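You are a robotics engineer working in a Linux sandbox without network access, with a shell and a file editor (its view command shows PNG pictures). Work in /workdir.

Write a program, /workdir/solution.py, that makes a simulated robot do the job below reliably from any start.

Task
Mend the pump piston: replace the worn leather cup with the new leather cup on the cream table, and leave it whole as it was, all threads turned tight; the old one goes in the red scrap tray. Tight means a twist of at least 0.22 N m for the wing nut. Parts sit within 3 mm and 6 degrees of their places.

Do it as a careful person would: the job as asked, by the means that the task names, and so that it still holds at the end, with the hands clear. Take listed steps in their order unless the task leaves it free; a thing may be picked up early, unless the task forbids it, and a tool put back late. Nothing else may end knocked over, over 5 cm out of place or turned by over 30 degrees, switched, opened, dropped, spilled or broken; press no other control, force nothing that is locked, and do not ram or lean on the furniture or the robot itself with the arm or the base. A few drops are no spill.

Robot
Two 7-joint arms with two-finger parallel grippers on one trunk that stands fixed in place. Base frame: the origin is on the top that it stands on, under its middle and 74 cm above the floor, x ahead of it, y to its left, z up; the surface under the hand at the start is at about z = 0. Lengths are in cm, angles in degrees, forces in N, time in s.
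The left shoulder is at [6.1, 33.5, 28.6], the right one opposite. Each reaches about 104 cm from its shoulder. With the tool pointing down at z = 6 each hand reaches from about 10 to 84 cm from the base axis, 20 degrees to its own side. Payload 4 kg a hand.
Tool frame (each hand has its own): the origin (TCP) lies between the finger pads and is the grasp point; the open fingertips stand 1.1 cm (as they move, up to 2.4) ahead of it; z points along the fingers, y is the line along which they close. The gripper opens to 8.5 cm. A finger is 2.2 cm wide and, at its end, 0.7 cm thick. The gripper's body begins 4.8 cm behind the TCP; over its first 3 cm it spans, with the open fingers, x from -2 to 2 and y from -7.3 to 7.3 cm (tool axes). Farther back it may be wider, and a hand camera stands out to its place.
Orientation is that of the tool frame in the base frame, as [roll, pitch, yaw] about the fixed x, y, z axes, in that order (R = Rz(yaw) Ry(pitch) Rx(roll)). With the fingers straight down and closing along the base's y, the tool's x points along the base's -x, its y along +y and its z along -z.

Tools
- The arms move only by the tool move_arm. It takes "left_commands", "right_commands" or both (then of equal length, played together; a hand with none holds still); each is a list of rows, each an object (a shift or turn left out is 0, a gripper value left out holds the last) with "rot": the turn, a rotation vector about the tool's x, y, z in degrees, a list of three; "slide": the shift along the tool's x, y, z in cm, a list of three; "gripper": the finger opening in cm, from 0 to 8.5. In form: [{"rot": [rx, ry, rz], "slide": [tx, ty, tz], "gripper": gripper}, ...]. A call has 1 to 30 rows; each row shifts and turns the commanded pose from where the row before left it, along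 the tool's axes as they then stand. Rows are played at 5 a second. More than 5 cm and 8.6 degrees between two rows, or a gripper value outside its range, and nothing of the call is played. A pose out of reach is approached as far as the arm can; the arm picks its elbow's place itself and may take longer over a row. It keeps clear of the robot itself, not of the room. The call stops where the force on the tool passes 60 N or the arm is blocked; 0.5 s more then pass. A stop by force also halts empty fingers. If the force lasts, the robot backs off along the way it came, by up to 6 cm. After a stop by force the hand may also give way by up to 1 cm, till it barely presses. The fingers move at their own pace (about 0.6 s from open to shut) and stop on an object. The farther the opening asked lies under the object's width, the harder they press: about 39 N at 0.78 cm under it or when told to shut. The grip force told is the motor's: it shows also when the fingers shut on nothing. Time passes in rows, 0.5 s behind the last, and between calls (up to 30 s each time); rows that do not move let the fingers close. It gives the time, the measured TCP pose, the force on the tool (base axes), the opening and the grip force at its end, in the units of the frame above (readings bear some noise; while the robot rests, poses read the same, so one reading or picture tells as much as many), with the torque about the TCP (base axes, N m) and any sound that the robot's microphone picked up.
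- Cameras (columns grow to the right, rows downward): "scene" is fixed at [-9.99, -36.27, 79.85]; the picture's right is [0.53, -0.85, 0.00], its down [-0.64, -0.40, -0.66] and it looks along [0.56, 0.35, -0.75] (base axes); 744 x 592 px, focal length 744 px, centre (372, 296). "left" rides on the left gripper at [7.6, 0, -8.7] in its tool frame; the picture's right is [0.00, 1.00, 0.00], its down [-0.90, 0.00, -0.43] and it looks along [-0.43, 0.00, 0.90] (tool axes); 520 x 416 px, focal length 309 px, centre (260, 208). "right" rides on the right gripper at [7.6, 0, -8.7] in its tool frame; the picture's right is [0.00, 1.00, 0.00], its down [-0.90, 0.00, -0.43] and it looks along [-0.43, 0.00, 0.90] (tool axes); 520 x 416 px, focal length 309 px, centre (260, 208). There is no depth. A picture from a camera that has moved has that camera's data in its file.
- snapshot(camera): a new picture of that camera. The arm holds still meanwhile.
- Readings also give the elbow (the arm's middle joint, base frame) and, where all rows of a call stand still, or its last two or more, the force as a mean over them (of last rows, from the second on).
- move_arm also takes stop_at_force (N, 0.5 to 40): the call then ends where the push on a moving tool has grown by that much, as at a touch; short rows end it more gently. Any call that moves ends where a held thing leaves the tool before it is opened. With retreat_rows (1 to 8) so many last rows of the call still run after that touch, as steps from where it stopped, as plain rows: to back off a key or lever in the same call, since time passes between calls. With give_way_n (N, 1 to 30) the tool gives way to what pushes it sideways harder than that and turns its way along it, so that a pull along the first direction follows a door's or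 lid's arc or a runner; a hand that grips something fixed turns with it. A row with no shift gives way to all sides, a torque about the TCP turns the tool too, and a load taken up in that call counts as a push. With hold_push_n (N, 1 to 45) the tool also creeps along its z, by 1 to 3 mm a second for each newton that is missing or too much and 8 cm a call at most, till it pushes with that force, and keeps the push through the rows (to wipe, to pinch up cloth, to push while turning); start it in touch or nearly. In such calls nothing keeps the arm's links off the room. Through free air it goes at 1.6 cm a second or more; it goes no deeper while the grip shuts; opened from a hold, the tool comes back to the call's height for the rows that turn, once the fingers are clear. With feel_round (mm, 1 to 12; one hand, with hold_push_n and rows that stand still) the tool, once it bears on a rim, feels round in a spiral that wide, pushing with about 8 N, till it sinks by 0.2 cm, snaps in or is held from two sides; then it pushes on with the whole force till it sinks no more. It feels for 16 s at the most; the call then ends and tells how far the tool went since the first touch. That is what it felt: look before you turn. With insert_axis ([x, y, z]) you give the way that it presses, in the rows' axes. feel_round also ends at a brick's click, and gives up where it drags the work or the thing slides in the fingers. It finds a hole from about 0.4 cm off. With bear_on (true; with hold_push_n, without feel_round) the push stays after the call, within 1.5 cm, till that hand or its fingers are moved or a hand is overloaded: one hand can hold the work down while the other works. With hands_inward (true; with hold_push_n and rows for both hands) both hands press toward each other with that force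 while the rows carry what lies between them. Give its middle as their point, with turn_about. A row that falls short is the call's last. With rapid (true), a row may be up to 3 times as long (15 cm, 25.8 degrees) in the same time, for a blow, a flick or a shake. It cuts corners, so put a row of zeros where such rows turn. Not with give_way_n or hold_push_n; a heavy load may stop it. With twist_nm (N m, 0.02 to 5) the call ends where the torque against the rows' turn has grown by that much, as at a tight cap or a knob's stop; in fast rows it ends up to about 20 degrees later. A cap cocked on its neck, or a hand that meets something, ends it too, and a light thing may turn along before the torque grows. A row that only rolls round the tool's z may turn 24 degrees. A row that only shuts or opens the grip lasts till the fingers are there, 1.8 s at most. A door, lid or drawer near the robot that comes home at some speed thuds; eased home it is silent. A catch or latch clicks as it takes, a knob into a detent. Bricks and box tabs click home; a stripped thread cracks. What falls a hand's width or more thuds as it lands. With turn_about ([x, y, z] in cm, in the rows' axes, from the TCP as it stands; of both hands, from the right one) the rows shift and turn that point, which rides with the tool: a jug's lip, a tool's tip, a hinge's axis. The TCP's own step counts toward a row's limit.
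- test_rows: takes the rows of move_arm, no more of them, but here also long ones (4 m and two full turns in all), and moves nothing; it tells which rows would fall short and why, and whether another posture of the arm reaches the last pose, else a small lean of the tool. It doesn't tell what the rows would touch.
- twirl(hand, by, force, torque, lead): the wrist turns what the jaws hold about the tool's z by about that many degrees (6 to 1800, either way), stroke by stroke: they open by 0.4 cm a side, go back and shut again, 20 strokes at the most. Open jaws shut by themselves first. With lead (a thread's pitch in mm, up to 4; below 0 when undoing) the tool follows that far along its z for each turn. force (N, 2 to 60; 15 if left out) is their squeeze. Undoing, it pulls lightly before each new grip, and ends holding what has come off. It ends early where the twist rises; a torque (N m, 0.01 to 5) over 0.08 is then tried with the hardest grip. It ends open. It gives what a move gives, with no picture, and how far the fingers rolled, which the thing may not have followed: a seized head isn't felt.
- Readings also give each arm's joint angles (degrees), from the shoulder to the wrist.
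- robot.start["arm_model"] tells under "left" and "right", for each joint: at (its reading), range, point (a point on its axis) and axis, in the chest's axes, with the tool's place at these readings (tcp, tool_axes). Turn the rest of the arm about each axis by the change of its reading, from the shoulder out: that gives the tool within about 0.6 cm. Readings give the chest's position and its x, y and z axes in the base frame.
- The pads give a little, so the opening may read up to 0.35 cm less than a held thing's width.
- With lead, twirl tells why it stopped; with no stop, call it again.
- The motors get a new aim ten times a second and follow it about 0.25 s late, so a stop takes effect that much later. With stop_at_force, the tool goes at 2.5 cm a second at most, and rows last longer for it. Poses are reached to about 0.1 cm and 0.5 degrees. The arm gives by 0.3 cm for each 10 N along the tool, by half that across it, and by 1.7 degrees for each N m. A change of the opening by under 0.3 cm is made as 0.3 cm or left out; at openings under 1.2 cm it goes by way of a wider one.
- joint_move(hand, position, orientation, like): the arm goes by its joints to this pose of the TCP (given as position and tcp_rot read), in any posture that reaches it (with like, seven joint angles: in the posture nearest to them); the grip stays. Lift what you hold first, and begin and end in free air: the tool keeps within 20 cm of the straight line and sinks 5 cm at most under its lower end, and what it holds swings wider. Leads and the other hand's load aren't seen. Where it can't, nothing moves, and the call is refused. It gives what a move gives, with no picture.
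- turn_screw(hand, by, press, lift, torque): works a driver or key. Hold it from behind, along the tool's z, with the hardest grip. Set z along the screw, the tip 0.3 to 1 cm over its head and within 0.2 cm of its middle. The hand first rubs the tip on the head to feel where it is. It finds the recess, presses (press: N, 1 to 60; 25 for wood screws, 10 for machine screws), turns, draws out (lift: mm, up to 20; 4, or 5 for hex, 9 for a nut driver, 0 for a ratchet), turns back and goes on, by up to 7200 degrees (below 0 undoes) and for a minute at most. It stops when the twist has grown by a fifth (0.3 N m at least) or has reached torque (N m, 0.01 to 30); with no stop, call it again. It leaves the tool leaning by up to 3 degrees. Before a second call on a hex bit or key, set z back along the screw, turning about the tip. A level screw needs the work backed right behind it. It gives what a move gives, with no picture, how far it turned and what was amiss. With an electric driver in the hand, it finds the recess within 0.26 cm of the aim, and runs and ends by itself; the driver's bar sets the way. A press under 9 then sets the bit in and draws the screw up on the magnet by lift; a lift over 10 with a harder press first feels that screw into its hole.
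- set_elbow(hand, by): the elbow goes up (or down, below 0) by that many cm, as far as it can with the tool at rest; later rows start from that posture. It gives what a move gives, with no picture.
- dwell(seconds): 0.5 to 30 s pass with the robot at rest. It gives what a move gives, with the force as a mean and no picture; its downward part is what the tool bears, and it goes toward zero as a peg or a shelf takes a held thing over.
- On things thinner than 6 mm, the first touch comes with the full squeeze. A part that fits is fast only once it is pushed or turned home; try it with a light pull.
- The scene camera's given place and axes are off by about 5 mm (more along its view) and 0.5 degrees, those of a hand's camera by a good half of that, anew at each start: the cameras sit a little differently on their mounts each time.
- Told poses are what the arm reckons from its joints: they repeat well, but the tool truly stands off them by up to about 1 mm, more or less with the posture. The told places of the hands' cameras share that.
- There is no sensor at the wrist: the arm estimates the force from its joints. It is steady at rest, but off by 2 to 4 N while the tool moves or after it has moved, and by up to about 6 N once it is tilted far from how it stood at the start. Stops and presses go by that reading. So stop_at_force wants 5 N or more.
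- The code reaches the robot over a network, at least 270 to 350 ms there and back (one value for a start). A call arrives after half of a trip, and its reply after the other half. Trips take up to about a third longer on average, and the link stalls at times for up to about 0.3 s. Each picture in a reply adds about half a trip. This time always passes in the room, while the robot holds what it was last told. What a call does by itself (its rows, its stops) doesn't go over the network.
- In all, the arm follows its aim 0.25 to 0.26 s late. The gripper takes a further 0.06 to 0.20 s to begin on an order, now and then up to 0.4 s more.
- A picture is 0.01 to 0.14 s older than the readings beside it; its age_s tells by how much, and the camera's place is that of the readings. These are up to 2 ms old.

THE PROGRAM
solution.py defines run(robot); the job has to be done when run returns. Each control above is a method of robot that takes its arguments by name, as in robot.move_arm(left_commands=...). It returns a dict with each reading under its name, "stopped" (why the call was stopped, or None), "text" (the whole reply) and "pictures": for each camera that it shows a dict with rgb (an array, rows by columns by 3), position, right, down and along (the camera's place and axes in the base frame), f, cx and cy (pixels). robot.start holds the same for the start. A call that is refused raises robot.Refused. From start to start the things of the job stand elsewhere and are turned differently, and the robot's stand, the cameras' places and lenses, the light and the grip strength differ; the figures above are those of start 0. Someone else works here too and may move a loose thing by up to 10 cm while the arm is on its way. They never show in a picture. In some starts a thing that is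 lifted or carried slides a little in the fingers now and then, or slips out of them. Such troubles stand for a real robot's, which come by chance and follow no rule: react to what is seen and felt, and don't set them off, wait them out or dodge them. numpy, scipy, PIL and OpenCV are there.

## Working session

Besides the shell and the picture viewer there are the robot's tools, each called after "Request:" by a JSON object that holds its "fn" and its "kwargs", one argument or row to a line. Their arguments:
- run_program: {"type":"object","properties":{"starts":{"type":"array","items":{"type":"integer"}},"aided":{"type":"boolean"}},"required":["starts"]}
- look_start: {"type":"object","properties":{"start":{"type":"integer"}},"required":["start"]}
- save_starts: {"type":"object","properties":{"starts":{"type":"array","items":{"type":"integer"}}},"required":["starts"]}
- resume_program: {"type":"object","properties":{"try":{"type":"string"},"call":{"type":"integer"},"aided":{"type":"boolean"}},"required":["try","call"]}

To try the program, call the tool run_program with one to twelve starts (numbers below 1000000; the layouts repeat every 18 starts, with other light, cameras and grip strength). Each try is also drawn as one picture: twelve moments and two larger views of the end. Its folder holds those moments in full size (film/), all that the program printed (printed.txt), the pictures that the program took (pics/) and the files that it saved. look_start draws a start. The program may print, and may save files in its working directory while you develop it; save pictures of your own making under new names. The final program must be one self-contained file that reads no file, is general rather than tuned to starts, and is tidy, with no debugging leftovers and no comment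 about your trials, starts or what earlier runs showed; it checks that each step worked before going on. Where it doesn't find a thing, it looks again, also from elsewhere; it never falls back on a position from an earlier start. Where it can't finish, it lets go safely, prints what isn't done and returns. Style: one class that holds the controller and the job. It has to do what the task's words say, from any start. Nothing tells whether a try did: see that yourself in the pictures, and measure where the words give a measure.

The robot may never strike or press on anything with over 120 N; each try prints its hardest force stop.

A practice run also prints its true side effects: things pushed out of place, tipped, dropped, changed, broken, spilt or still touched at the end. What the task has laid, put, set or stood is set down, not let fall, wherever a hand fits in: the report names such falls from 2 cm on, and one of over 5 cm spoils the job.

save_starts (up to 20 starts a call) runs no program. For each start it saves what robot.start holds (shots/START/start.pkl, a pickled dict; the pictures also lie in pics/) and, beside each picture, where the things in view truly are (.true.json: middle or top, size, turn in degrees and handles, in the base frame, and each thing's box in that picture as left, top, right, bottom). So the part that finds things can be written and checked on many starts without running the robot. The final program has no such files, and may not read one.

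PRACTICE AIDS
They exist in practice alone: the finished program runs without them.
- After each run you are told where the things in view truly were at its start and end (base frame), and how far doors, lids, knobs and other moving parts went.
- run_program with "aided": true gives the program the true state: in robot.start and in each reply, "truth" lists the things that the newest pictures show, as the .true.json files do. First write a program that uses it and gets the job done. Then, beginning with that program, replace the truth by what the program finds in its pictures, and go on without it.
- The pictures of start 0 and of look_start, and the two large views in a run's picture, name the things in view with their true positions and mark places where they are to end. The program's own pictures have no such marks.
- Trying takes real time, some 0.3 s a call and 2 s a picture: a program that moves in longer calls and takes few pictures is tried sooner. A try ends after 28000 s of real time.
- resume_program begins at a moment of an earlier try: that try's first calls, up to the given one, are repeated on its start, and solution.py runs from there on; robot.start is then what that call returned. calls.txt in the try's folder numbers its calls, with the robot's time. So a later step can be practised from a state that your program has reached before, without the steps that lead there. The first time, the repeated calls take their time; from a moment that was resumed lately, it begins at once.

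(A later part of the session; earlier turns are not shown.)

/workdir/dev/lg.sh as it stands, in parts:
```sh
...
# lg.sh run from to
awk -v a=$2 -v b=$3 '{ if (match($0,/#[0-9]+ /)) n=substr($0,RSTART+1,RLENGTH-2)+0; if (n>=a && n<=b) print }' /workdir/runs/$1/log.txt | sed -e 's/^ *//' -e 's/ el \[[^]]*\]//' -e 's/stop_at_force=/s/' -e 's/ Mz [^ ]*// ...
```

```bash
cd /workdir && awk '{ if (match($0,/#[0-9]+ /)) n=substr($0,RSTART+1,RLENGTH-2)+0; if (n>=1 && n<=112) print }' runs/034_start4007/log.txt | grep -v -e identify -e coloured -e "find" -e "snap" | sed -e 's/^ *//' -e 's/ F \[[^]]*\]//' -e 's/ Mz [^ ]*//' | cut -c1-150 | head -130; ls runs/034_start4007 runs/034_start4007/film
```

```text
#1 l12 3.5 [35.96, 20.02, 70.06] y-25 l35 g 2.01 0.1 j7 175.6 el [4, 38, 70] 
> survey
> locate piston
#2 r29 15.6 [30.27, -16.0, 34.52] y-144 l15 g 8.51 0.1 j7 -15.0 el [4, -45, 69] 
#3 r2 16.8 [30.26, -15.98, 31.04] y-144 l15 g 8.51 0.1 j7 -15.0 el [4, -44, 69] 
T leather cup [40.1, -12.5, 0.8] y 165.0 t 0
T brass follower [30.8, -18.7, 8.4] y -45.0 t 0
T wing nut [30.8, -18.7, 10.6] y -45.0 t 0
T worn leather cup [30.8, -18.7, 7.6] y -45.0 t 0
T red scrap tray [53.4, -34.3, 1.2] y -45.0 t 0
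#5 r2 20.0 [30.41, -18.58, 30.92] y-149 l15 g 8.51 0.1 j7 -17.1 el [3, -46, 69] 
= locate -> <30.65,-18.68,0.00 y135 t0.0>
#7 r21 27.0 [30.43, -18.57, 30.87] y61 l0 g 8.51 0.0 j7 -150.8 el [5, -35, 71] 
#9 r9 30.1 [30.73, -18.62, 30.93] y121 l0 g 8.51 0.0 j7 -90.0 el [5, -35, 71] 
#11 r9 33.3 [30.57, -18.51, 30.98] y-179 l0 g 8.51 0.1 j7 -31.3 el [5, -35, 71] 
#13 r9 36.4 [30.57, -18.52, 30.88] y-119 l0 g 8.51 0.0 j7 29.7 el [5, -35, 71] 
#15 r9 39.5 [30.42, -18.69, 30.94] y-59 l0 g 8.51 0.1 j7 89.2 el [5, -35, 71] 
#17 r9 42.6 [30.6, -18.68, 30.96] y1 l0 g 8.51 0.0 j7 148.9 el [5, -36, 71] 
#19 r9 45.7 [30.6, -18.73, 30.94] y-59 l0 g 8.51 0.1 j7 88.8 el [5, -35, 71] 
#20 r19 53.5 [30.63, -18.74, 13.69] y-59 l0 g 8.51 0.1 j7 102.8 el [12, -25, 69] stop_at_force=12 
#22 r2 55.2 [30.67, -18.69, 16.43] y-59 l0 g 8.51 0.0 j7 99.8 el [11, -27, 70] 
#23 r2 56.4 [30.65, -18.71, 16.54] y-58 l0 g 8.51 0.1 j7 99.4 el [10, -27, 70] 
#24 r12 59.6 [30.6, -18.68, 16.55] y-149 l0 g 8.51 0.1 j7 14.6 el [10, -25, 70] 
#25 r4 61.8 [30.68, -18.73, 13.55] y-149 l0 g 8.51 0.0 j7 21.9 el [12, -23, 69] stop_at_force=12 
#27 r2 63.5 [30.68, -18.74, 16.44] y-149 l0 g 8.51 0.1 j7 15.8 el [10, -25, 70] 
#28 r2 64.7 [30.67, -18.65, 16.52] y-149 l0 g 8.51 0.1 j7 15.5 el [10, -25, 70] 
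#29 r12 67.8 [30.67, -18.68, 16.49] y121 l0 g 8.51 0.1 j7 -61.6 el [7, -20, 69] 
#30 r4 70.0 [30.67, -18.67, 13.61] y121 l0 g 8.51 0.0 j7 -55.3 el [9, -18, 68] stop_at_force=12 
= fit (<30.80,-18.84,0.00 y135 t0.0>,0.51,<0.26,0.01,-0.24 y-0 t0.1>) in tool 
> locate scrap tray
#32 r6 76.0 [30.63, -18.79, 30.99] y122 l0 g 8.51 0.1 j7 -101.0 el [9, -40, 70] 
#33 r3 77.4 [35.61, -22.26, 30.96] y134 l3 g 8.51 0.1 j7 -79.4 el [9, -38, 70] 
#34 r3 78.8 [40.71, -25.68, 30.95] y147 l7 g 8.51 0.0 j7 -67.4 el [12, -41, 70] 
#35 r3 80.2 [45.77, -29.24, 31.05] y160 l10 g 8.51 0.0 j7 -55.6 el [15, -45, 68] 
#36 r3 81.6 [50.85, -32.71, 30.99] y172 l13 g 8.51 0.1 j7 -42.3 el [18, -49, 66] 
#37 r2 82.8 [53.33, -34.37, 31.02] y179 l15 g 8.51 0.3 j7 -34.5 el [19, -51, 64] 
#38 r2 84.0 [53.32, -34.39, 31.02] y179 l15 g 8.51 0.2 j7 -34.6 el [19, -51, 64] 
= locate -> <53.65,-34.34,0.00 y135 t0.0>
> locate new cup
#40 r8 88.9 [40.18, -12.31, 30.94] y-148 l15 g 8.51 0.1 j7 -34.2 el [20, -44, 66] 
= locate -> <40.13,-12.56,-0.00 y-0 t0.0>
> set_aside wing nut
> on_rod wing nut
#42 r4 92.1 [30.62, -18.75, 30.9] y-149 l0 g 4.52 0.1 j7 -34.1 el [18, -47, 66] 
#43 r5 93.9 [30.83, -18.96, 17.44] y-149 l0 g 4.52 0.1 j7 -40.9 el [23, -44, 65] 
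= fit (<30.80,-18.84,9.69 y135 t0.0>,0.45,<0.00,0.00,0.00 y-0 t0.0>) in tool 
= on_rod -> <30.80,-18.84,9.69 y135 t0.0>
> take_off wing nut <30.80,-18.84,9.69 y135 t0.0> 0
> unscrew <30.80,-18.84,9.69 y135 t0.0>
#45 r11 97.6 [30.69, -18.75, 17.53] y135 l0 g 6.42 0.0 j7 -93.3 el [16, -37, 69] 
#46 r4 99.5 [30.69, -18.78, 15.26] y135 l0 g 6.42 0.1 j7 -98.4 el [18, -37, 69] stop_at_force=12 
#47 r7 101.7 [30.85, -18.83, 12.27] y135 l0 g 6.42 0.0 j7 -104.7 el [21, -36, 68] stop_at_force=10 
#48 r1 102.7 [30.87, -18.83, 12.3] y135 l0 g 6.42 0.1 j7 -104.7 el [21, -36, 68] 
#49 r2 103.9 [30.87, -18.83, 12.3] y135 l0 g 6.42 0.1 j7 -104.7 el [21, -36, 68] stop_at_force=12 
#50 r1 105.5 [30.86, -18.85, 12.4] y135 l0 g 2.09 27.4 j7 -104.5 el [21, -36, 68] 
#51 r23 110.9 [30.62, -18.65, 12.48] y-45 l0 g 2.09 27.9 j7 32.2 el [37, -48, 52] 
> nut_is_free
#52 r3 112.3 [30.62, -18.65, 12.48] y-45 l0 g 2.09 27.6 j7 32.2 el [37, -48, 52] 
#53 r1 113.3 [30.62, -18.65, 12.48] y-45 l0 g 2.09 27.9 j7 32.2 el [37, -48, 52] 
= nut_is_free -> False
#54 r1 115.3 [30.62, -18.67, 12.47] y-45 l0 g 6.42 0.1 j7 32.4 el [37, -48, 52] 
#55 r23 120.7 [30.8, -19.01, 12.38] y134 l0 g 6.42 0.2 j7 -105.0 el [21, -36, 68] stop_at_force=12 
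#56 r2 121.9 [30.82, -18.89, 12.35] y135 l0 g 6.42 0.1 j7 -104.8 el [21, -36, 68] stop_at_force=12 
#57 r1 123.3 [30.86, -18.85, 12.35] y135 l0 g 2.09 27.8 j7 -104.9 el [21, -36, 68] 
#58 r23 128.7 [30.65, -18.67, 12.46] y-45 l1 g 2.09 27.6 j7 32.2 el [37, -48, 52] 
> nut_is_free
#59 r3 130.1 [30.65, -18.67, 12.46] y-45 l1 g 2.09 27.5 j7 32.2 el [37, -48, 52] 
#60 r1 131.1 [30.65, -18.67, 12.46] y-45 l1 g 2.09 28.1 j7 32.2 el [37, -48, 52] 
= nut_is_free -> False
#61 r1 132.9 [30.64, -18.71, 12.45] y-45 l1 g 6.35 0.0 j7 32.2 el [37, -48, 52] 
#62 r23 138.3 [30.75, -19.03, 12.39] y135 l0 g 6.35 0.0 j7 -103.7 el [21, -36, 68] stop_at_force=12 
#63 r2 139.5 [30.86, -18.84, 12.49] y135 l0 g 6.35 0.0 j7 -104.6 el [21, -36, 68] stop_at_force=12 
#64 r1 140.9 [30.85, -18.84, 12.49] y135 l0 g 2.09 27.7 j7 -104.6 el [21, -36, 68] 
#65 r23 146.3 [30.66, -18.69, 12.57] y-45 l1 g 2.09 27.9 j7 33.6 el [37, -49, 52] 
> nut_is_free
#66 r3 147.7 [30.67, -18.7, 12.57] y-45 l1 g 2.09 27.9 j7 33.6 el [37, -49, 52] 
#67 r1 148.7 [30.67, -18.69, 12.57] y-45 l1 g 2.09 28.0 j7 33.7 el [37, -49, 52] 
= nut_is_free -> False
#68 r1 150.5 [30.68, -18.7, 12.57] y-45 l1 g 6.42 0.0 j7 33.9 el [37, -49, 52] 
#69 r23 155.9 [30.87, -19.04, 12.49] y135 l1 g 6.42 0.0 j7 -105.1 el [21, -36, 68] stop_at_force=12 
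#70 r2 157.1 [30.8, -18.85, 12.58] y135 l0 g 6.42 0.0 j7 -104.8 el [21, -36, 68] stop_at_force=12 
#71 r1 158.5 [30.83, -18.82, 12.58] y135 l0 g 2.09 27.3 j7 -104.8 el [21, -36, 68] 
#72 r23 163.9 [30.71, -18.69, 12.66] y-45 l1 g 2.09 28.2 j7 32.7 el [38, -49, 52] 
> nut_is_free
#73 r3 165.3 [30.71, -18.69, 12.67] y-45 l1 g 2.09 27.7 j7 32.7 el [38, -49, 52] 
#74 r1 166.3 [30.71, -18.69, 12.66] y-45 l1 g 2.09 27.6 j7 32.7 el [37, -49, 52] 
= nut_is_free -> False
#75 r1 168.3 [30.69, -18.72, 12.65] y-45 l1 g 6.42 0.0 j7 32.7 el [37, -49, 52] 
#76 r23 173.7 [30.85, -19.14, 12.62] y135 l1 g 6.42 0.0 j7 -104.4 el [21, -37, 68] stop_at_force=12 
#77 r2 174.9 [30.82, -18.85, 12.62] y135 l0 g 6.42 0.1 j7 -104.7 el [21, -36, 68] stop_at_force=12 
#78 r1 176.5 [30.84, -18.84, 12.7] y135 l0 g 2.09 27.8 j7 -104.5 el [21, -36, 68] 
#79 r23 181.8 [30.69, -18.67, 12.79] y-45 l1 g 2.09 27.5 j7 33.5 el [37, -49, 52] 
> nut_is_free
#80 r3 183.2 [30.69, -18.67, 12.8] y-45 l1 g 2.09 27.6 j7 33.6 el [37, -49, 52] 
#81 r1 184.2 [30.69, -18.67, 12.79] y-45 l1 g 2.09 27.2 j7 33.7 el [37, -49, 52] 
= nut_is_free -> False
#82 r1 186.1 [30.67, -18.69, 12.78] y-45 l1 g 6.42 0.0 j7 33.7 el [38, -49, 52] 
#83 r23 191.4 [30.93, -19.05, 12.67] y135 l0 g 6.42 0.1 j7 -104.3 el [21, -36, 68] stop_at_force=12 
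#84 r2 192.7 [30.79, -18.79, 12.78] y135 l0 g 6.42 0.2 j7 -104.3 el [21, -36, 68] stop_at_force=12 
#85 r1 194.2 [30.79, -18.8, 12.77] y135 l0 g 2.09 28.2 j7 -104.3 el [21, -36, 68] 
#86 r23 199.7 [30.71, -18.71, 12.81] y-45 l1 g 2.09 27.9 j7 33.6 el [38, -49, 51] 
> nut_is_free
#87 r3 201.1 [30.71, -18.72, 12.81] y-45 l1 g 2.09 27.5 j7 33.6 el [38, -49, 52] 
#88 r1 202.0 [30.72, -18.72, 12.81] y-45 l1 g 2.09 28.2 j7 33.6 el [38, -49, 52] 
= nut_is_free -> False
#89 r1 203.8 [30.73, -18.73, 12.81] y-45 l1 g 6.42 0.0 j7 33.8 el [38, -49, 52] 
#90 r23 209.2 [30.87, -18.93, 12.73] y134 l0 g 6.42 0.0 j7 -104.8 el [21, -36, 68] stop_at_force=12 
#91 r2 210.4 [30.76, -18.86, 12.87] y135 l0 g 6.42 0.0 j7 -103.6 el [21, -37, 68] stop_at_force=12 
#92 r1 212.0 [30.81, -18.82, 12.86] y135 l0 g 2.09 28.1 j7 -104.0 el [21, -36, 68] 
#93 r23 217.4 [30.82, -18.81, 12.95] y-45 l1 g 2.01 27.6 j7 33.6 el [38, -49, 51] 
> nut_is_free
#94 r3 218.8 [30.82, -18.81, 12.95] y-45 l1 g 2.01 27.8 j7 33.6 el [38, -49, 51] 
#95 r1 219.8 [30.82, -18.81, 12.95] y-45 l1 g 2.01 27.7 j7 33.6 el [38, -49, 51] 
= nut_is_free -> False
#96 r1 221.4 [30.8, -18.89, 12.85] y-45 l1 g 6.42 0.2 j7 33.5 el [38, -49, 51] 
#97 r23 226.8 [30.81, -18.86, 12.86] y135 l0 g 6.42 0.1 j7 -104.5 el [21, -36, 68] stop_at_force=12 
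#98 r1 228.4 [30.82, -18.85, 12.87] y135 l0 g 2.01 27.9 j7 -104.4 el [21, -36, 68] 
#99 r23 233.8 [30.72, -18.66, 12.96] y-45 l1 g 1.94 27.8 j7 32.9 el [38, -49, 51] 
> nut_is_free
#100 r3 235.2 [30.72, -18.66, 12.96] y-45 l1 g 1.94 28.0 j7 32.9 el [38, -49, 51] 
#101 r1 236.2 [30.72, -18.66, 12.96] y-45 l1 g 1.94 27.7 j7 33.0 el [38, -49, 51] 
= nut_is_free -> False
#102 r1 238.2 [30.71, -18.68, 12.95] y-45 l1 g 6.38 0.1 j7 33.0 el [38, -49, 51] 
#103 r23 243.6 [30.91, -19.02, 12.88] y135 l0 g 6.38 0.0 j7 -104.2 el [21, -37, 68] stop_at_force=12 
#104 r2 244.8 [30.82, -18.88, 13.01] y135 l0 g 6.38 0.1 j7 -104.2 el [21, -37, 68] stop_at_force=12 
#105 r1 246.2 [30.85, -18.84, 13.0] y135 l0 g 1.94 27.2 j7 -104.3 el [21, -37, 68] 
#106 r23 251.6 [30.64, -18.67, 13.08] y-45 l1 g 1.94 27.7 j7 32.7 el [38, -49, 51] 
> nut_is_free
#107 r3 253.0 [30.64, -18.67, 13.08] y-45 l1 g 1.94 27.9 j7 32.7 el [38, -49, 51] 
#108 r1 254.0 [30.64, -18.67, 13.08] y-45 l1 g 1.94 28.4 j7 32.7 el [38, -49, 51] 
runs/034_start4007:
calls.txt
dbg.pkl
film
film.png
log.txt
pics
printed.txt
solution.py

runs/034_start4007/film:
00_0s.png
01_54s.png
02_76s.png
03_112s.png
04_146s.png
05_209s.png
06_261s.png
07_366s.png
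08_454s.png
09_630s.png
10_740s.png
11_850s.png
```

```bash
cd /workdir && cat dev/sight.py
```

```text
"""Mend the pump piston: swap its worn leather cup for the new one.

The right hand does the work. Things are found by their colour and then placed exactly by laying the edges of
their shapes on the edges in the pictures. Lengths are in cm, angles in degrees, poses are 4x4 matrices.
"""
from contextlib import suppress
from itertools import chain, product
from types import SimpleNamespace

import cv2
import numpy as np
from numpy.linalg import inv, norm
from scipy.ndimage import distance_transform_edt, gaussian_filter, map_coordinates, maximum_filter
from scipy.optimize import minimize
from scipy.spatial import cKDTree
from scipy.spatial.transform import Rotation


# Geometry

def wrap(angle, period=360.0):
    return (angle + period / 2) % period - period / 2


def unit(vector):
    return vector / (norm(vector, axis=-1, keepdims=True) + 1e-12)


def frame(place=(0, 0, 0), turn=(0, 0, 0)):
    """A pose from a place and a rotation vector."""
    pose = np.eye(4)
    pose[:3, :3] = cv2.Rodrigues(np.radians(np.array(turn, float)))[0]
    pose[:3, 3] = place
    return pose


def apply(pose, points):
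    return np.asarray(points) @ pose[:3, :3].T + pose[:3, 3]


def about(pivot, move):
    """A move that is given in the pivot's frame, as a move in the base frame."""
    return pivot @ move @ inv(pivot)


def turn_of(pose):
    return Rotation.from_matrix(pose[:3, :3]).as_rotvec(degrees=True)


def tilt_of(pose):
    return np.degrees(np.arccos(np.clip(pose[2, 2], -1, 1)))


def is_upright(pose):
    return pose[2, 2] > 0.95


def is_level(pose):
    return abs(pose[2, 2]) > 0.95


def lifted(pose, by):
    return frame((0, 0, by)) @ pose


def at_height(pose, z):
    return lifted(pose, z - pose[2, 3])


def yaw_of(pose):
    return np.degrees(np.arctan2(-pose[0, 1], pose[1, 1]))


# Shapes: their edges (points with directions), their round walls and tests for what lies within them

SPACING = 0.25


def within(polygon):
    """A quick test of whether points of a plane lie well within a polygon."""
    polygon, cell = np.array(polygon, float), 0.02
    low = polygon.min(0) - 5 * cell
    mask = np.zeros((np.ptp(polygon, axis=0)[::-1] / cell + 11).astype(int), np.uint8)
    cv2.fillPoly(mask, [np.round((polygon - low) / cell).astype(np.int32)], 1)
    mask = cv2.erode(mask, np.ones((5, 5), np.uint8)).astype(bool)
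    return lambda a, b: mask[np.clip(((b - low[1]) / cell).astype(int), 0, mask.shape[0] - 1),
                             np.clip(((a - low[0]) / cell).astype(int), 0, mask.shape[1] - 1)]


def line(start, end):
    way = np.subtract(end, start)
    count = max(1, round(norm(way) / SPACING))
    return np.hstack([start + np.outer((np.arange(count) + 0.5) / count, way), np.tile(unit(way), (count, 1))])


def circle(radius, z):
    angle = np.linspace(0, 2 * np.pi, round(2 * np.pi * radius / SPACING), endpoint=False)
    c, s = np.cos(angle), np.sin(angle)
    return np.stack([radius * c, radius * s, 0 * c + z, -s, c, 0 * c], 1)


def box(x, y):
    return np.array([(-x, -y), (x, -y), (x, y), (-x, y)]) / 2


def turned(profile):
    """A body of revolution about z, from its (radius, height) profile."""
    inside = within(profile)
    return SimpleNamespace(edges=np.vstack([circle(r, z) for r, z in profile if r > 0]),
                           walls=[(a, b) for a, b in zip(profile, profile[1:]) if b[1] > a[1]],
                           solids=[lambda p: inside(np.hypot(p[..., 0], p[..., 1]), p[..., 2])])


def slab(polygon, low, high, axes=(0, 1, 2)):
    """A polygon in the first two of the axes, drawn out along the third."""
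    inside = within(polygon)
    rims = [np.array([(a, b, c) for a, b in polygon])[:, np.argsort(axes)] for c in (low, high)]
    return SimpleNamespace(edges=np.vstack([line(a, b) for rim in rims for a, b in zip(rim, np.roll(rim, 1, 0))]),
                           walls=[],
                           solids=[lambda p: inside(p[..., axes[0]], p[..., axes[1]])
                                   & (p[..., axes[2]] > low + 0.04) & (p[..., axes[2]] < high - 0.04)])


def raised(shape, z):
    return SimpleNamespace(edges=shape.edges + (0, 0, z, 0, 0, 0),
                           walls=[np.add(wall, (0, z)) for wall in shape.walls],
                           solids=[lambda p, solid=solid: solid(p - (0, 0, z)) for solid in shape.solids])


def joined(*shapes):
    return SimpleNamespace(edges=np.vstack([shape.edges for shape in shapes]),
                           walls=[wall for shape in shapes for wall in shape.walls],
                           solids=[solid for shape in shapes for solid in shape.solids])


CUP_SHAPE = turned([(0.67, 0), (2.67, 0), (2.8, 1.6), (2.5, 1.6), (2.4, 0.38), (0.67, 0.38)])
FOLLOWER_SHAPE = turned([(0.65, 0), (2.19, 0), (2.19, 0.35), (1.19, 0.35), (1.19, 2.38), (0.65, 2.38)])
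HUB = turned([(0.64, 0), (1.04, 0), (1.04, 1.07), (0.64, 1.07)])
WING = np.array([(0.85, 0.25), (2.31, 0.68), (2.6, 1.5), (2.29, 2.03), (1.64, 2.02), (0.85, 1.3)])
NUT_SHAPE = joined(HUB, *(slab(WING * (side, 1), -0.25, 0.25, (0, 2, 1)) for side in (1, -1)))
HEXAGON = 0.7 * np.array([(np.sin(a), np.cos(a)) for a in np.arange(6) * np.pi / 3])
PLATE_TOP, ROD_TOP, TRAY_FLOOR = 1.0, 10.6, 0.4
BARE_PISTON = joined(slab(box(11.65, 8.05), 0, PLATE_TOP),
                     *(slab(HEXAGON + bolt, PLATE_TOP, 1.12) for bolt in box(9.48, 5.85)),
                     raised(CUP_SHAPE, 4.2), turned([(0, 4.6), (2.24, 4.6), (2.24, 6.8), (0, 6.8)]),
                     turned([(0, 6.8), (0.52, 6.8), (0.52, ROD_TOP), (0, ROD_TOP)]))
WHOLE_PISTON = joined(BARE_PISTON, raised(CUP_SHAPE, 6.8), raised(FOLLOWER_SHAPE, 7.2), raised(HUB, 9.6))
PISTON_BULK = joined(slab(box(11.65, 8.05), 0, PLATE_TOP),
                     turned([(0, 1), *((2.8, z) for z in np.linspace(1, 8.4, 9)), (1.2, 9), (1.2, 11), (0, 11)]))
TRAY_SHAPE = joined(slab(box(14, 11), 2.35, 2.4), slab(box(13.4, 10.4), 0, 0.05))


# Colours, from a picture's tint: red and blue against green and the lightness, all relative to the table,
# and the local contrast

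def is_table(red, blue, light, detail):
    return (red > -0.08) & (red < 0.16) & (blue > -0.16) & (blue < 0.06) & (light > -0.7)


def is_green(red, blue, light, detail):
    return (red < -0.14) & (light < -0.3)


def is_red(red, blue, light, detail):
    return (red > 0.6) & (blue > -0.15)


def is_tan(red, blue, light, detail):
    return (red > 0.2) & (red < 0.75) & (blue < -0.05) & (red + blue > -0.22)


def is_black(red, blue, light, detail):
    return (abs(red) < 0.25) & (light < -0.7)


def is_brass(red, blue, light, detail):
    return (blue < -0.25) & (red + blue < -0.12)


def is_steel(red, blue, light, detail):
    return (abs(red) < 0.16) & (blue > 0.03 + light / 6) & (detail > 0.25)


# The things of the job. rests are the ways a thing can lie, as (tilt, spin about its own axis); standing, it looks
# the same after each period of turning. share is the least part of it that shows its colour; where shadows have that
# colour too, sharp is the least sharpness of its outline. seat is the height of its foot on the piston. The jaws come
# at it open by wide and shut to squeeze, with their tips so high over its foot.

def thing(name, shape, colour, radius, middle, period=0, rests=((0, 0),), share=0.5, sharp=0, bulk=None, **handling):
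    return SimpleNamespace(name=name, shape=shape, colour=colour, radius=radius, middle=np.array([0, 0, middle]),
                           period=period, share=share, sharp=sharp, bulk=bulk or shape, **handling,
                           rests=[frame(turn=(tilt, 0, 0)) @ frame(turn=(0, 0, spin)) for tilt, spin in rests])


CUP = dict(radius=2.8, middle=0.9, rests=[(tilt, 0) for tilt in range(0, 181, 30)],
           seat=6.8, wide=7.6, squeeze=4.8, tips=0.18)
PISTON = thing('piston', WHOLE_PISTON, is_green, 6.5, 1.0, period=180, share=0.3, bulk=PISTON_BULK)
TRAY = thing('scrap tray', TRAY_SHAPE, is_red, 7.0, 1.2, period=180)
NEW_CUP = thing('new cup', CUP_SHAPE, is_tan, **CUP)
WORN_CUP = thing('worn cup', CUP_SHAPE, is_black, **CUP)
FOLLOWER = thing('follower', FOLLOWER_SHAPE, is_brass, 2.2, 0.6, rests=((0, 0), (116, 0), (180, 0)),
                 seat=7.2, wide=5.0, squeeze=0.0, tips=1.37)
NUT = thing('wing nut', NUT_SHAPE, is_steel, 2.6, 1.5, period=180, share=0.4, sharp=0.19,
            rests=((0, 0), (129, 0), (180, 0), (90, 18), (90, -18)), seat=9.6, wide=4.5, squeeze=0.0, tips=0.24)
PARTS = (NEW_CUP, WORN_CUP, FOLLOWER, NUT)
THINGS = (PISTON, TRAY, *PARTS)
THREAD_PITCH = 0.175


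def middle_of(item, pose):
    return apply(pose, item.middle)


def shift_of(item, pose, other):
    return norm(middle_of(item, pose) - middle_of(item, other))


def foot_of(item, pose):
    """The height of a thing's lowest point."""
    return apply(pose, item.shape.edges[:, :3])[:, 2].min()


def resting(item, rest, yaw, place):
    """The pose of a thing that lies in the given way, turned by yaw, with its middle over a place on a surface."""
    pose = frame(turn=(0, 0, yaw)) @ rest
    return frame(np.subtract(place, (*middle_of(item, pose)[:2], foot_of(item, pose)))) @ pose


# Pictures

AHEAD = (36, -10)  # the middle of the space in front of the right arm
CELL = 0.5
GRID = np.stack(np.meshgrid(np.arange(-10, 90, CELL), np.arange(-75, 55, CELL), indexing='ij'), -1)
RAY_STEPS = 0.1 * 1.13 ** np.arange(42)
FIT_STEPS = np.array([0.1, 0.1, 0.1, 2, 2, 2, 0.06, 0.06, 0.06, 0.1, 0.1, 0.1])


def fingertips(gap):
    """How far the fingertips stand ahead of the TCP."""
    return np.interp(gap, (0, 2.1, 4, 5.6, 7, 8.5), (2.4, 2.38, 2.25, 2.0, 1.65, 1.1))


def to_pixels(view, local):
    return view.centre + view.f * local[..., :2] / np.maximum(local[..., 2:], 1e-3)


def project(view, points):
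    return to_pixels(view, apply(inv(view.pose), points))


def on_level(view, pixel, z):
    ray = view.pose[:3, :3] @ (*(pixel - view.centre) / view.f, 1)
    return view.pose[:3, 3] + ray * (z - view.pose[2, 3]) / min(ray[2], -1e-3)


def on_grid(view, layer, z):
    """A layer of a picture as a map of the level z, with 0 where the picture does not show it."""
    pixels = project(view, np.dstack([GRID, np.full(GRID.shape[:2], z)])).clip(-9, 9999).astype(np.float32)
    return cv2.remap(layer.astype(np.float32) * view.clear, pixels, None, cv2.INTER_LINEAR)


def on_map(layer, points):
    return map_coordinates(layer, ((points[:, :2] - GRID[0, 0]) / CELL).T, order=1)


def edge_field(rgb, blur):
    """Edge strength (0 to 1, by the local contrast) and doubled edge direction, as two layers."""
    image = cv2.GaussianBlur(np.log(rgb.astype(np.float32) + 20), (0, 0), blur)
    gx, gy = (cv2.Scharr(image, cv2.CV_32F, *order, scale=1 / 32) for order in ((1, 0), (0, 1)))
    field = np.stack([(gx * gx - gy * gy).sum(2), (2 * gx * gy).sum(2)])
    size = np.sqrt(np.hypot(*field))
    local = cv2.GaussianBlur(cv2.dilate(size, np.ones((5, 5), np.uint8)), (0, 0), 1.5)
    return field / ((size + 1e-6) * (local + 0.03 / blur))


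def camera_pose(picture):
    return np.vstack([np.column_stack([picture[key] for key in ('right', 'down', 'along', 'position')]), (0, 0, 0, 1)])


def make_view(picture, mount=np.eye(4), tool=None, gap=None):
    """A picture made ready for searching. mount corrects the camera's pose; the tool's fingers are masked out."""
    rgb, pose = picture['rgb'], camera_pose(picture)
    blur = np.clip(0.12 * picture['f'] / pose[2, 3], 1.3, 2.2)
    view = SimpleNamespace(pose=pose @ mount, f=picture['f'], centre=np.array([picture['cx'], picture['cy']]) - 0.5,
                           clear=np.ones(rgb.shape[:2], np.uint8),
                           fields={'fine': edge_field(rgb, 0.8), 'coarse': edge_field(rgb, blur)})
    if tool is not None:
        inner, tip = gap / 2 - 0.12, fingertips(gap)
        pad = [(inner, tip), (inner + 0.95, tip), (inner + 1.9, tip - 3.2), (inner, tip - 3.8)]
        links = [(inner, tip - 3.2), (inner + 4, tip - 3.4), (8.5, -4), (8.5, -6), (inner, -6)]
        palm = [(-inner, -4.7), (inner, -4.7), (0, -6)]
        for side, (half, corners) in product((1, -1), ((1.15, pad), (1.6, links), (2.0, palm))):
            points = apply(tool, [(x, side * y, z) for x in (half, -half) for y, z in corners])
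            cv2.fillConvexPoly(view.clear, cv2.convexHull(np.round(project(view, points)).astype(np.int32)), 0)
    red, green, blue = cv2.split(cv2.GaussianBlur(np.log(cv2.medianBlur(rgb, 3).astype(np.float32) + 8), (0, 0), 0.8))
    tint = np.stack([red - green, blue - green, (red + green + blue) / 3])
    shown = (on_grid(view, view.clear, 0) > 0.99) & (norm(GRID - AHEAD, axis=2) < 35)
    table = np.array([on_grid(view, layer, 0)[shown] if shown.sum() > 50 else layer[view.clear > 0] for layer in tint])
    table = table[:, table[2] >= np.percentile(table[2], 30)]
    detail = cv2.morphologyEx(tint[2], cv2.MORPH_GRADIENT, np.ones((9, 9), np.uint8))
    view.tint = np.concatenate([tint - np.median(table, axis=1)[:, None, None], [detail]])
    return view


def hidden(points, eye, bodies):
    """Which of the points one of the (shape, pose) bodies hides from the eye."""
    way = points[:, None] + unit(eye - points)[:, None] * RAY_STEPS[:, None]
    covered = np.zeros(len(points), bool)
    for shape, pose in bodies:
        local = apply(inv(pose), way)
        for solid in shape.solids:
            covered |= solid(local).any(1)
    return covered


def strokes(view, edges, pose):
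    """Where edges lie in a picture, and their directions there in pixels for each cm."""
    local = inv(view.pose) @ pose
    pixels = to_pixels(view, apply(local, edges[:, :3]))
    return pixels, (to_pixels(view, apply(local, edges[:, :3] + 0.02 * edges[:, 3:])) - pixels) / 0.02


def outline(view, shape, pose, others=()):
    """The edges of a shape that a view shows, with weights. They sum to 1, or less where much of it is covered."""
    eye, edges = view.pose[:3, 3], [shape.edges]
    x, y, z = apply(inv(pose), eye)
    for (r0, z0), (r1, z1) in shape.walls:
        reach = (r0 + (r1 - r0) * (z - z0) / (z1 - z0)) / (np.hypot(x, y) + 1e-6)
        for side in (1, -1) if abs(reach) < 1 else ():
            angle = np.arctan2(y, x) + side * np.arccos(reach)
            edges.append(line(*((r * np.cos(angle), r * np.sin(angle), h) for r, h in ((r0, z0), (r1, z1)))))
    edges = np.vstack(edges)
    edges = edges[~hidden(apply(pose, edges[:, :3]), eye, [(shape, pose)])]
    pixels, directions = strokes(view, edges, pose)
    lengths = norm(directions, axis=1) + 1e-9
    scale = np.percentile(lengths, 85)
    cells = np.unique(pixels // (SPACING * scale) @ (1, 1e4), return_inverse=True)[1]
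    weights = lengths / np.maximum(np.bincount(cells, lengths)[cells], scale)  # edges that coincide count once
    shown = map_coordinates(view.clear, pixels.T[::-1], order=0) > 0
    shown &= ~hidden(apply(pose, edges[:, :3]), eye, others)
    return edges[shown], weights[shown] / max(weights[shown].sum(), 0.7 * weights.sum())


def match(view, field, seen, pose, shifts=np.zeros((1, 2))):
    """How well an outline lies on a picture's edges, for each shift in pixels: about 0.5 for the right thing."""
    edges, weights = seen
    pixels, directions = strokes(view, edges, pose)
    u, v = unit(directions).T
    normals = np.stack([v * v - u * u, -2 * u * v]) * weights
    where = pixels.T[::-1, None] + shifts.T[::-1, :, None]
    return sum(map_coordinates(layer, where, order=1) @ normal for layer, normal in zip(view.fields[field], normals))


def fit(views, shape, pose, spread, pivot=None, others=(), starts=((0,),)):
    """Move a shape till its edges lie on those of the views.

    spread tells how far it may be off, along and about the pivot's axes; six more values free the camera's mount.
    starts are moves to begin from. Gives the pose, how well it matches, and the correction of the mount.
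    """
    pivot = frame(pose[:3, 3]) if pivot is None else pivot
    spread = np.pad(np.array(spread, float), (0, 12 - len(spread)))
    free = spread > 0

    def arrange(steps):
        move = np.zeros(12)
        move[free] = steps * FIT_STEPS[free]
        return about(pivot, frame(move[:3], move[3:6])) @ pose, frame(move[6:9], move[9:])

    def quality(steps, field):
        placed, mount = arrange(steps)
        return np.mean([match(view, field, seen, about(view.pose, inv(mount)) @ placed)
                        for view, seen in zip(views, outlines)])

    def cost(steps, field):
        return 0.02 * np.sum((steps * FIT_STEPS[free] / spread[free]) ** 2) - 10 * quality(steps, field)

    outlines, results = [outline(view, shape, pose, others) for view in views], []
    for steps in sorted(np.array(starts) / FIT_STEPS[free], key=lambda start: cost(start, 'coarse'))[:4]:
        for field in ('coarse', 'fine'):
            outlines = [outline(view, shape, arrange(steps)[0], others) for view in views]
            steps = minimize(cost, steps, (field,), 'BFGS', options=dict(eps=0.02, gtol=0.02, maxiter=50)).x
        results.append((cost(steps, 'fine'), quality(steps, 'fine'), *arrange(steps)))
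    _, score, placed, mount = min(results, key=lambda result: result[0])
    return placed, score, mount


def sharpness(view, item, pose, others=()):
    """By how much the match falls when a thing's outline is shifted by a few pixels."""
    angles = np.radians(range(0, 360, 45))
    shifts = np.vstack([(0, 0), 4 * np.stack([np.cos(angles), np.sin(angles)], 1)])
    scores = match(view, 'fine', outline(view, item.shape, pose, others), pose, shifts)
    return scores[0] - scores[1:].mean()


def coloured(view, item, pose, others=()):
    """The share of a thing's patch in the picture that has the thing's colour."""
    edges = outline(view, item.shape, pose, others)[0]
    if len(edges) < 20:
        return 0.0
    hull = cv2.convexHull(project(view, apply(pose, edges[:, :3])).astype(np.int32))
    patch = (cv2.fillConvexPoly(np.zeros_like(view.clear), hull, 1) & view.clear) > 0
    return item.colour(*view.tint[:, patch]).sum() / (patch.sum() + 1)


def stands_free(view, item, pose):
    """Whether what lies round a thing in the picture is mostly the table, the piston's plate or the tray."""
    hull = cv2.convexHull(project(view, apply(pose, item.shape.edges[:, :3])).clip(-999, 9999).astype(np.int32))
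    away = cv2.distanceTransform(cv2.fillConvexPoly(np.ones_like(view.clear), hull, 0), cv2.DIST_L2, 3)
    away *= norm(pose[:3, 3] - view.pose[:3, 3]) / view.f
    tint = view.tint[:, (away > 0.6) & (away < 1.6) & (view.clear > 0)]
    return (is_table(*tint) | is_green(*tint) | is_red(*tint)).sum() > 0.45 * tint.shape[1]


def blobs(view, item, count):
    """Places where the picture has a blob of the thing's colour and size, the clearest first."""
    mask = on_grid(view, item.colour(*view.tint), item.middle[2])
    size = item.radius / CELL
    response = gaussian_filter(mask, 0.5 * size) - gaussian_filter(mask, 1.2 * size)
    peaks = (response == maximum_filter(response, int(1.5 * size))) & (response > 0.04)
    return GRID[peaks][np.argsort(-response[peaks])][:count]


def identify(view, item, place, others=()):
    """The pose in which a thing that rests near a place fits the picture best, and how well.

    From afar the ways of lying look much alike, so standing is then favoured.
    """
    distance, fits = norm(place + item.middle - view.pose[:3, 3]), []
    reach = 0.6 * item.radius * view.f / distance
    span = np.arange(-reach, reach, max(2.0, reach / 10))
    shifts = np.array(list(product(span, span)))
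    for rest in item.rests:
        period, guesses = item.period if is_level(rest) else 360, []
        for yaw in range(0, period or 1, 6 if is_level(rest) else 10):
            pose = resting(item, rest, yaw, place)
            scores = match(view, 'coarse', outline(view, item.shape, pose, others), pose, shifts)
            guesses += [(scores[best], shifts[best], pose) for best in np.argsort(-scores)[:1 if period else 4]]
        for _, shift, pose in sorted(guesses, key=lambda guess: -guess[0])[:4 if is_upright(rest) else 2]:
            centre = middle_of(item, pose)
            pose = frame(on_level(view, project(view, centre) + shift, centre[2]) - centre) @ pose
            fits.append(fit([view], item.shape, pose, (1, 1, 0, 0, 0, 15 if period else 0), others=others)[:2])
    return max(fits, key=lambda found: found[1] + 0.06 * (distance > 30 and is_upright(found[0])))
```

```bash
cd /workdir && awk '{ if (match($0,/#[0-9]+ /)) n=substr($0,RSTART+1,RLENGTH-2)+0; if ((n>=105 && n<=112) || (n>=149 && n<=176)) print }' runs/034_start4007/log.txt | grep -v -e identify -e coloured -e "find" -e "snap" -e test| sed -e 's/^ *//' -e 's/ F \[[^]]*\]//' -e 's/ Mz [^ ]*//' | cut -c1-110 | grep "^#"; for d in runs/03[034]_start*; do echo -n "$d $(grep -c test_rows $d/calls.txt); "; done; echo; head -3 runs/033_start4007/calls.txt | cut -c1-200
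```

```text
#105 r1 246.2 [30.85, -18.84, 13.0] y135 l0 g 1.94 27.2 j7 -104.3 el [21, -37, 68] 
#106 r23 251.6 [30.64, -18.67, 13.08] y-45 l1 g 1.94 27.7 j7 32.7 el [38, -49, 51] 
#107 r3 253.0 [30.64, -18.67, 13.08] y-45 l1 g 1.94 27.9 j7 32.7 el [38, -49, 51] 
#108 r1 254.0 [30.64, -18.67, 13.08] y-45 l1 g 1.94 28.4 j7 32.7 el [38, -49, 51] 
#109 r1 256.0 [30.64, -18.68, 13.07] y-45 l1 g 6.38 0.1 j7 32.7 el [38, -49, 51] 
#110 r23 261.4 [30.88, -19.13, 13.01] y135 l0 g 6.38 0.0 j7 -103.8 el [21, -37, 68] stop_at_force=12 
#111 r2 262.6 [30.8, -18.81, 13.08] y135 l0 g 6.38 0.1 j7 -104.1 el [21, -37, 68] stop_at_force=12 
#112 r1 264.2 [30.82, -18.79, 13.07] y135 l0 g 1.94 27.5 j7 -104.5 el [21, -36, 68] 
#149 r2 301.6 [30.81, -18.86, 16.5] y-45 l1 g 1.94 27.2 j7 36.1 el [36, -49, 53] 
#150 r12 304.8 [30.23, -4.12, 16.5] y-120 l3 g 1.94 27.4 j7 -46.7 el [38, -34, 56] ['right hand out of reach, 
#151 r11 305.8 [30.3, -4.09, 16.29] y-121 l4 g 1.94 27.5 j7 -47.3 el [38, -35, 56] stop_at_force=12 ['right ha
#153 r27 308.5 [30.5, -4.08, 15.94] y-121 l4 g 1.94 27.9 j7 -50.5 el [39, -34, 55] stop_at_force=10 ['right ha
#154 r30 311.5 [30.77, -3.98, 14.75] y-122 l5 g 1.94 27.5 j7 -52.8 el [40, -35, 53] stop_at_force=6 ['right ha
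#155 r30 313.3 [31.04, -3.91, 14.25] y-122 l5 g 1.94 28.2 j7 -52.1 el [40, -35, 54] stop_at_force=6 ['right ha
#156 r30 315.9 [31.24, -3.84, 13.25] y-123 l6 g 1.94 27.5 j7 -53.4 el [39, -34, 55] stop_at_force=6 ['right ha
#157 r3 317.5 [31.4, -3.79, 13.01] y-123 l6 g 1.94 27.9 j7 -55.5 el [41, -35, 52] stop_at_force=6 
#158 r8 319.9 [31.3, -3.82, 16.49] y-124 l6 g 1.94 27.3 j7 -52.7 el [39, -35, 54] stop_at_force=15 
#160 r5 322.0 [30.76, -18.87, 16.48] y-124 l6 g 1.94 27.3 j7 -44.4 el [35, -52, 53] 
#161 r3 323.4 [32.21, -22.9, 16.46] y-139 l5 g 1.94 27.7 j7 -51.3 el [32, -55, 53] 
#162 set_elbow 325.0 [32.2, -22.89, 16.45] y-139 l5 g 1.94 27.9 j7 -39.2 el [25, -53, 60] hand=right by=7 
#163 r3 326.4 [33.52, -26.97, 16.51] y-154 l5 g 1.94 27.6 j7 -44.8 el [22, -54, 61] 
#164 set_elbow 328.4 [33.53, -26.96, 16.51] y-155 l5 g 1.94 27.9 j7 -21.4 el [15, -45, 68] hand=right by=7 
#165 r3 329.8 [34.86, -31.09, 16.45] y-170 l4 g 1.94 27.8 j7 -26.6 el [14, -45, 68] 
#166 r3 331.2 [36.14, -35.08, 16.57] y175 l4 g 1.94 28.0 j7 -32.3 el [13, -45, 68] 
#167 r2 332.4 [36.15, -35.06, 16.45] y175 l3 g 1.94 28.1 j7 -33.1 el [13, -45, 68] 
#168 r10 336.8 [36.22, -35.05, 7.88] y175 l4 g 1.94 27.9 j7 -51.4 el [22, -46, 65] stop_at_force=12 
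#169 r2 338.2 [36.18, -35.05, 6.98] y175 l4 g 1.94 28.0 j7 -54.7 el [23, -46, 65] stop_at_force=12 
#170 r2 339.4 [36.18, -35.07, 6.97] y175 l4 g 1.94 27.9 j7 -54.0 el [23, -46, 65] stop_at_force=12 
#172 r8 343.6 [36.09, -34.98, 3.62] y174 l4 g 1.94 28.1 j7 -66.7 el [27, -44, 64] stop_at_force=10 
#173 r10 346.1 [36.29, -35.08, 2.76] y175 l4 g 1.94 28.3 j7 -71.7 el [28, -45, 63] stop_at_force=6 ['stopped i
#174 r1 347.5 [36.28, -35.08, 2.75] y175 l4 g 3.57 0.0 j7 -71.7 el [28, -45, 63] 
#175 r4 349.1 [36.27, -35.14, 11.01] y175 l4 g 3.57 0.0 j7 -48.7 el [19, -48, 66] 
runs/030_start3011 22; runs/030_start3012 29; runs/030_start3013 13; runs/030_start3014 35; runs/030_start3015 12; runs/030_start3016 12; runs/030_start3017 16; runs/030_start3018 12; runs/030_start3019 12; runs/030_start3020 35; runs/030_start3021 35; runs/030_start3022 15; runs/033_start4001 17; runs/033_start4002 12; runs/033_start4003 30; runs/033_start4004 35; runs/033_start4005 12; runs/033_start4006 12; runs/033_start4007 36; runs/033_start4008 12; runs/033_start4009 12; runs/033_start4010 35; runs/033_start4011 35; runs/033_start4012 16; runs/034_start4001 18; runs/034_start4003 12; runs/034_start4007 36; runs/034_start4011 35; 
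1 3.5 s move_arm
2 15.6 s move_arm
3 16.9 s move_arm
```

```bash
cd /workdir && for d in runs/030_start* runs/034_start*; do echo "== $d  short tests: $(grep -c ' test ' $d/log.txt)  OOR moves: $(grep -c 'out of reach' $d/log.txt)"; grep ' test ' $d/log.txt | sed -e 's/.*(row [0-9]*: //' -e 's/;.*//' -e 's/(1 is.*//' | sort | uniq -c | head -3;  grep 'out of reach' $d/log.txt | sed -e 's/^ *//' -e 's/ F \[[^]]*\]//' -e 's/ Mz [^ ]*//' -e 's/right hand out of reach, approached as far as the arm can//' | cut -c1-170 | head -3; done
```

```text
== runs/030_start3011  short tests: 0  OOR moves: 0
== runs/030_start3012  short tests: 1  OOR moves: 3
      1 joint 4 at its end 
#176 r7 413.8 [66.89, -1.66, 29.39] y-112 l5 g 6.77 0.0 j7 40.3 el [40, -17, 47] [': row 6 (row 6: joint 4 at its end (1 is at the shoul']
#263 r3 573.5 [53.97, -10.34, 16.5] y-126 l37 g 4.49 0.0 j7 22.1 el [40, -14, 45] [': row 2 (row 2: joint 6 at its end (1 is at the shoul']
#264 r2 574.7 [53.96, -10.32, 16.48] y-126 l37 g 4.49 0.1 j7 26.8 el [38, -12, 45] [': row 1 (row 1: joint 6 at its end (1 is at the shoul']
== runs/030_start3013  short tests: 0  OOR moves: 0
== runs/030_start3014  short tests: 24  OOR moves: 1
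     24 joint 4 at its end 
#193 r7 406.8 [71.49, 3.1, 26.51] y-126 l14 g 6.8 0.0 j7 26.4 el [41, -17, 45] [': row 5 (row 5: joint 4 at its end (1 is at the shoul']
== runs/030_start3015  short tests: 0  OOR moves: 1
#164 r7 378.0 [67.2, -1.21, 26.91] y-111 l3 g 6.71 0.0 j7 41.3 el [41, -16, 45] [': row 5 (row 5: joint 4 at its end (1 is at the shoul']
== runs/030_start3016  short tests: 0  OOR moves: 0
== runs/030_start3017  short tests: 0  OOR moves: 0
== runs/030_start3018  short tests: 0  OOR moves: 0
== runs/030_start3019  short tests: 0  OOR moves: 0
== runs/030_start3020  short tests: 24  OOR moves: 1
     24 joint 4 at its end 
#197 r6 415.0 [71.88, 3.18, 24.9] y-126 l14 g 6.77 0.1 j7 26.5 el [41, -16, 44] [': row 4 (row 4: joint 4 at its end (1 is at the shoul']
== runs/030_start3021  short tests: 24  OOR moves: 1
     24 joint 4 at its end 
#193 r7 403.9 [71.7, 3.0, 24.42] y-126 l13 g 7.12 0.1 j7 26.5 el [42, -16, 44] [': row 5 (row 5: joint 4 at its end (1 is at the shoul']
== runs/030_start3022  short tests: 0  OOR moves: 1
#158 r6 374.3 [66.81, 2.95, 27.95] y-107 l9 g 7.01 0.1 j7 42.8 el [40, -16, 47] [': row 5 (row 5: joint 4 at its end (1 is at the shoul']
== runs/034_start4001  short tests: 0  OOR moves: 0
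== runs/034_start4003  short tests: 0  OOR moves: 0
== runs/034_start4007  short tests: 24  OOR moves: 6
     21 joint 1 at its end 
      3 joint 1, 7 at its end 
#150 r12 304.8 [30.23, -4.12, 16.5] y-120 l3 g 1.94 27.4 j7 -46.7 el [38, -34, 56] [': row 11 (row 11: joint 1 at its end (1 is at the sho']
#151 r11 305.8 [30.3, -4.09, 16.29] y-121 l4 g 1.94 27.5 j7 -47.3 el [38, -35, 56] stop_at_force=12 [': row 1 (row 1: joint 1 at its end (1 is at the shoul']
#153 r27 308.5 [30.5, -4.08, 15.94] y-121 l4 g 1.94 27.9 j7 -50.5 el [39, -34, 55] stop_at_force=10 [': row 2 (row 2: joint 1 at its end (1 is at the shoul']
== runs/034_start4011  short tests: 24  OOR moves: 1
     24 joint 4 at its end 
#188 r6 407.8 [71.77, 3.33, 24.14] y-126 l13 g 7.13 0.1 j7 25.9 el [42, -16, 44] [': row 4 (row 4: joint 4 at its end (1 is at the shoul']
```

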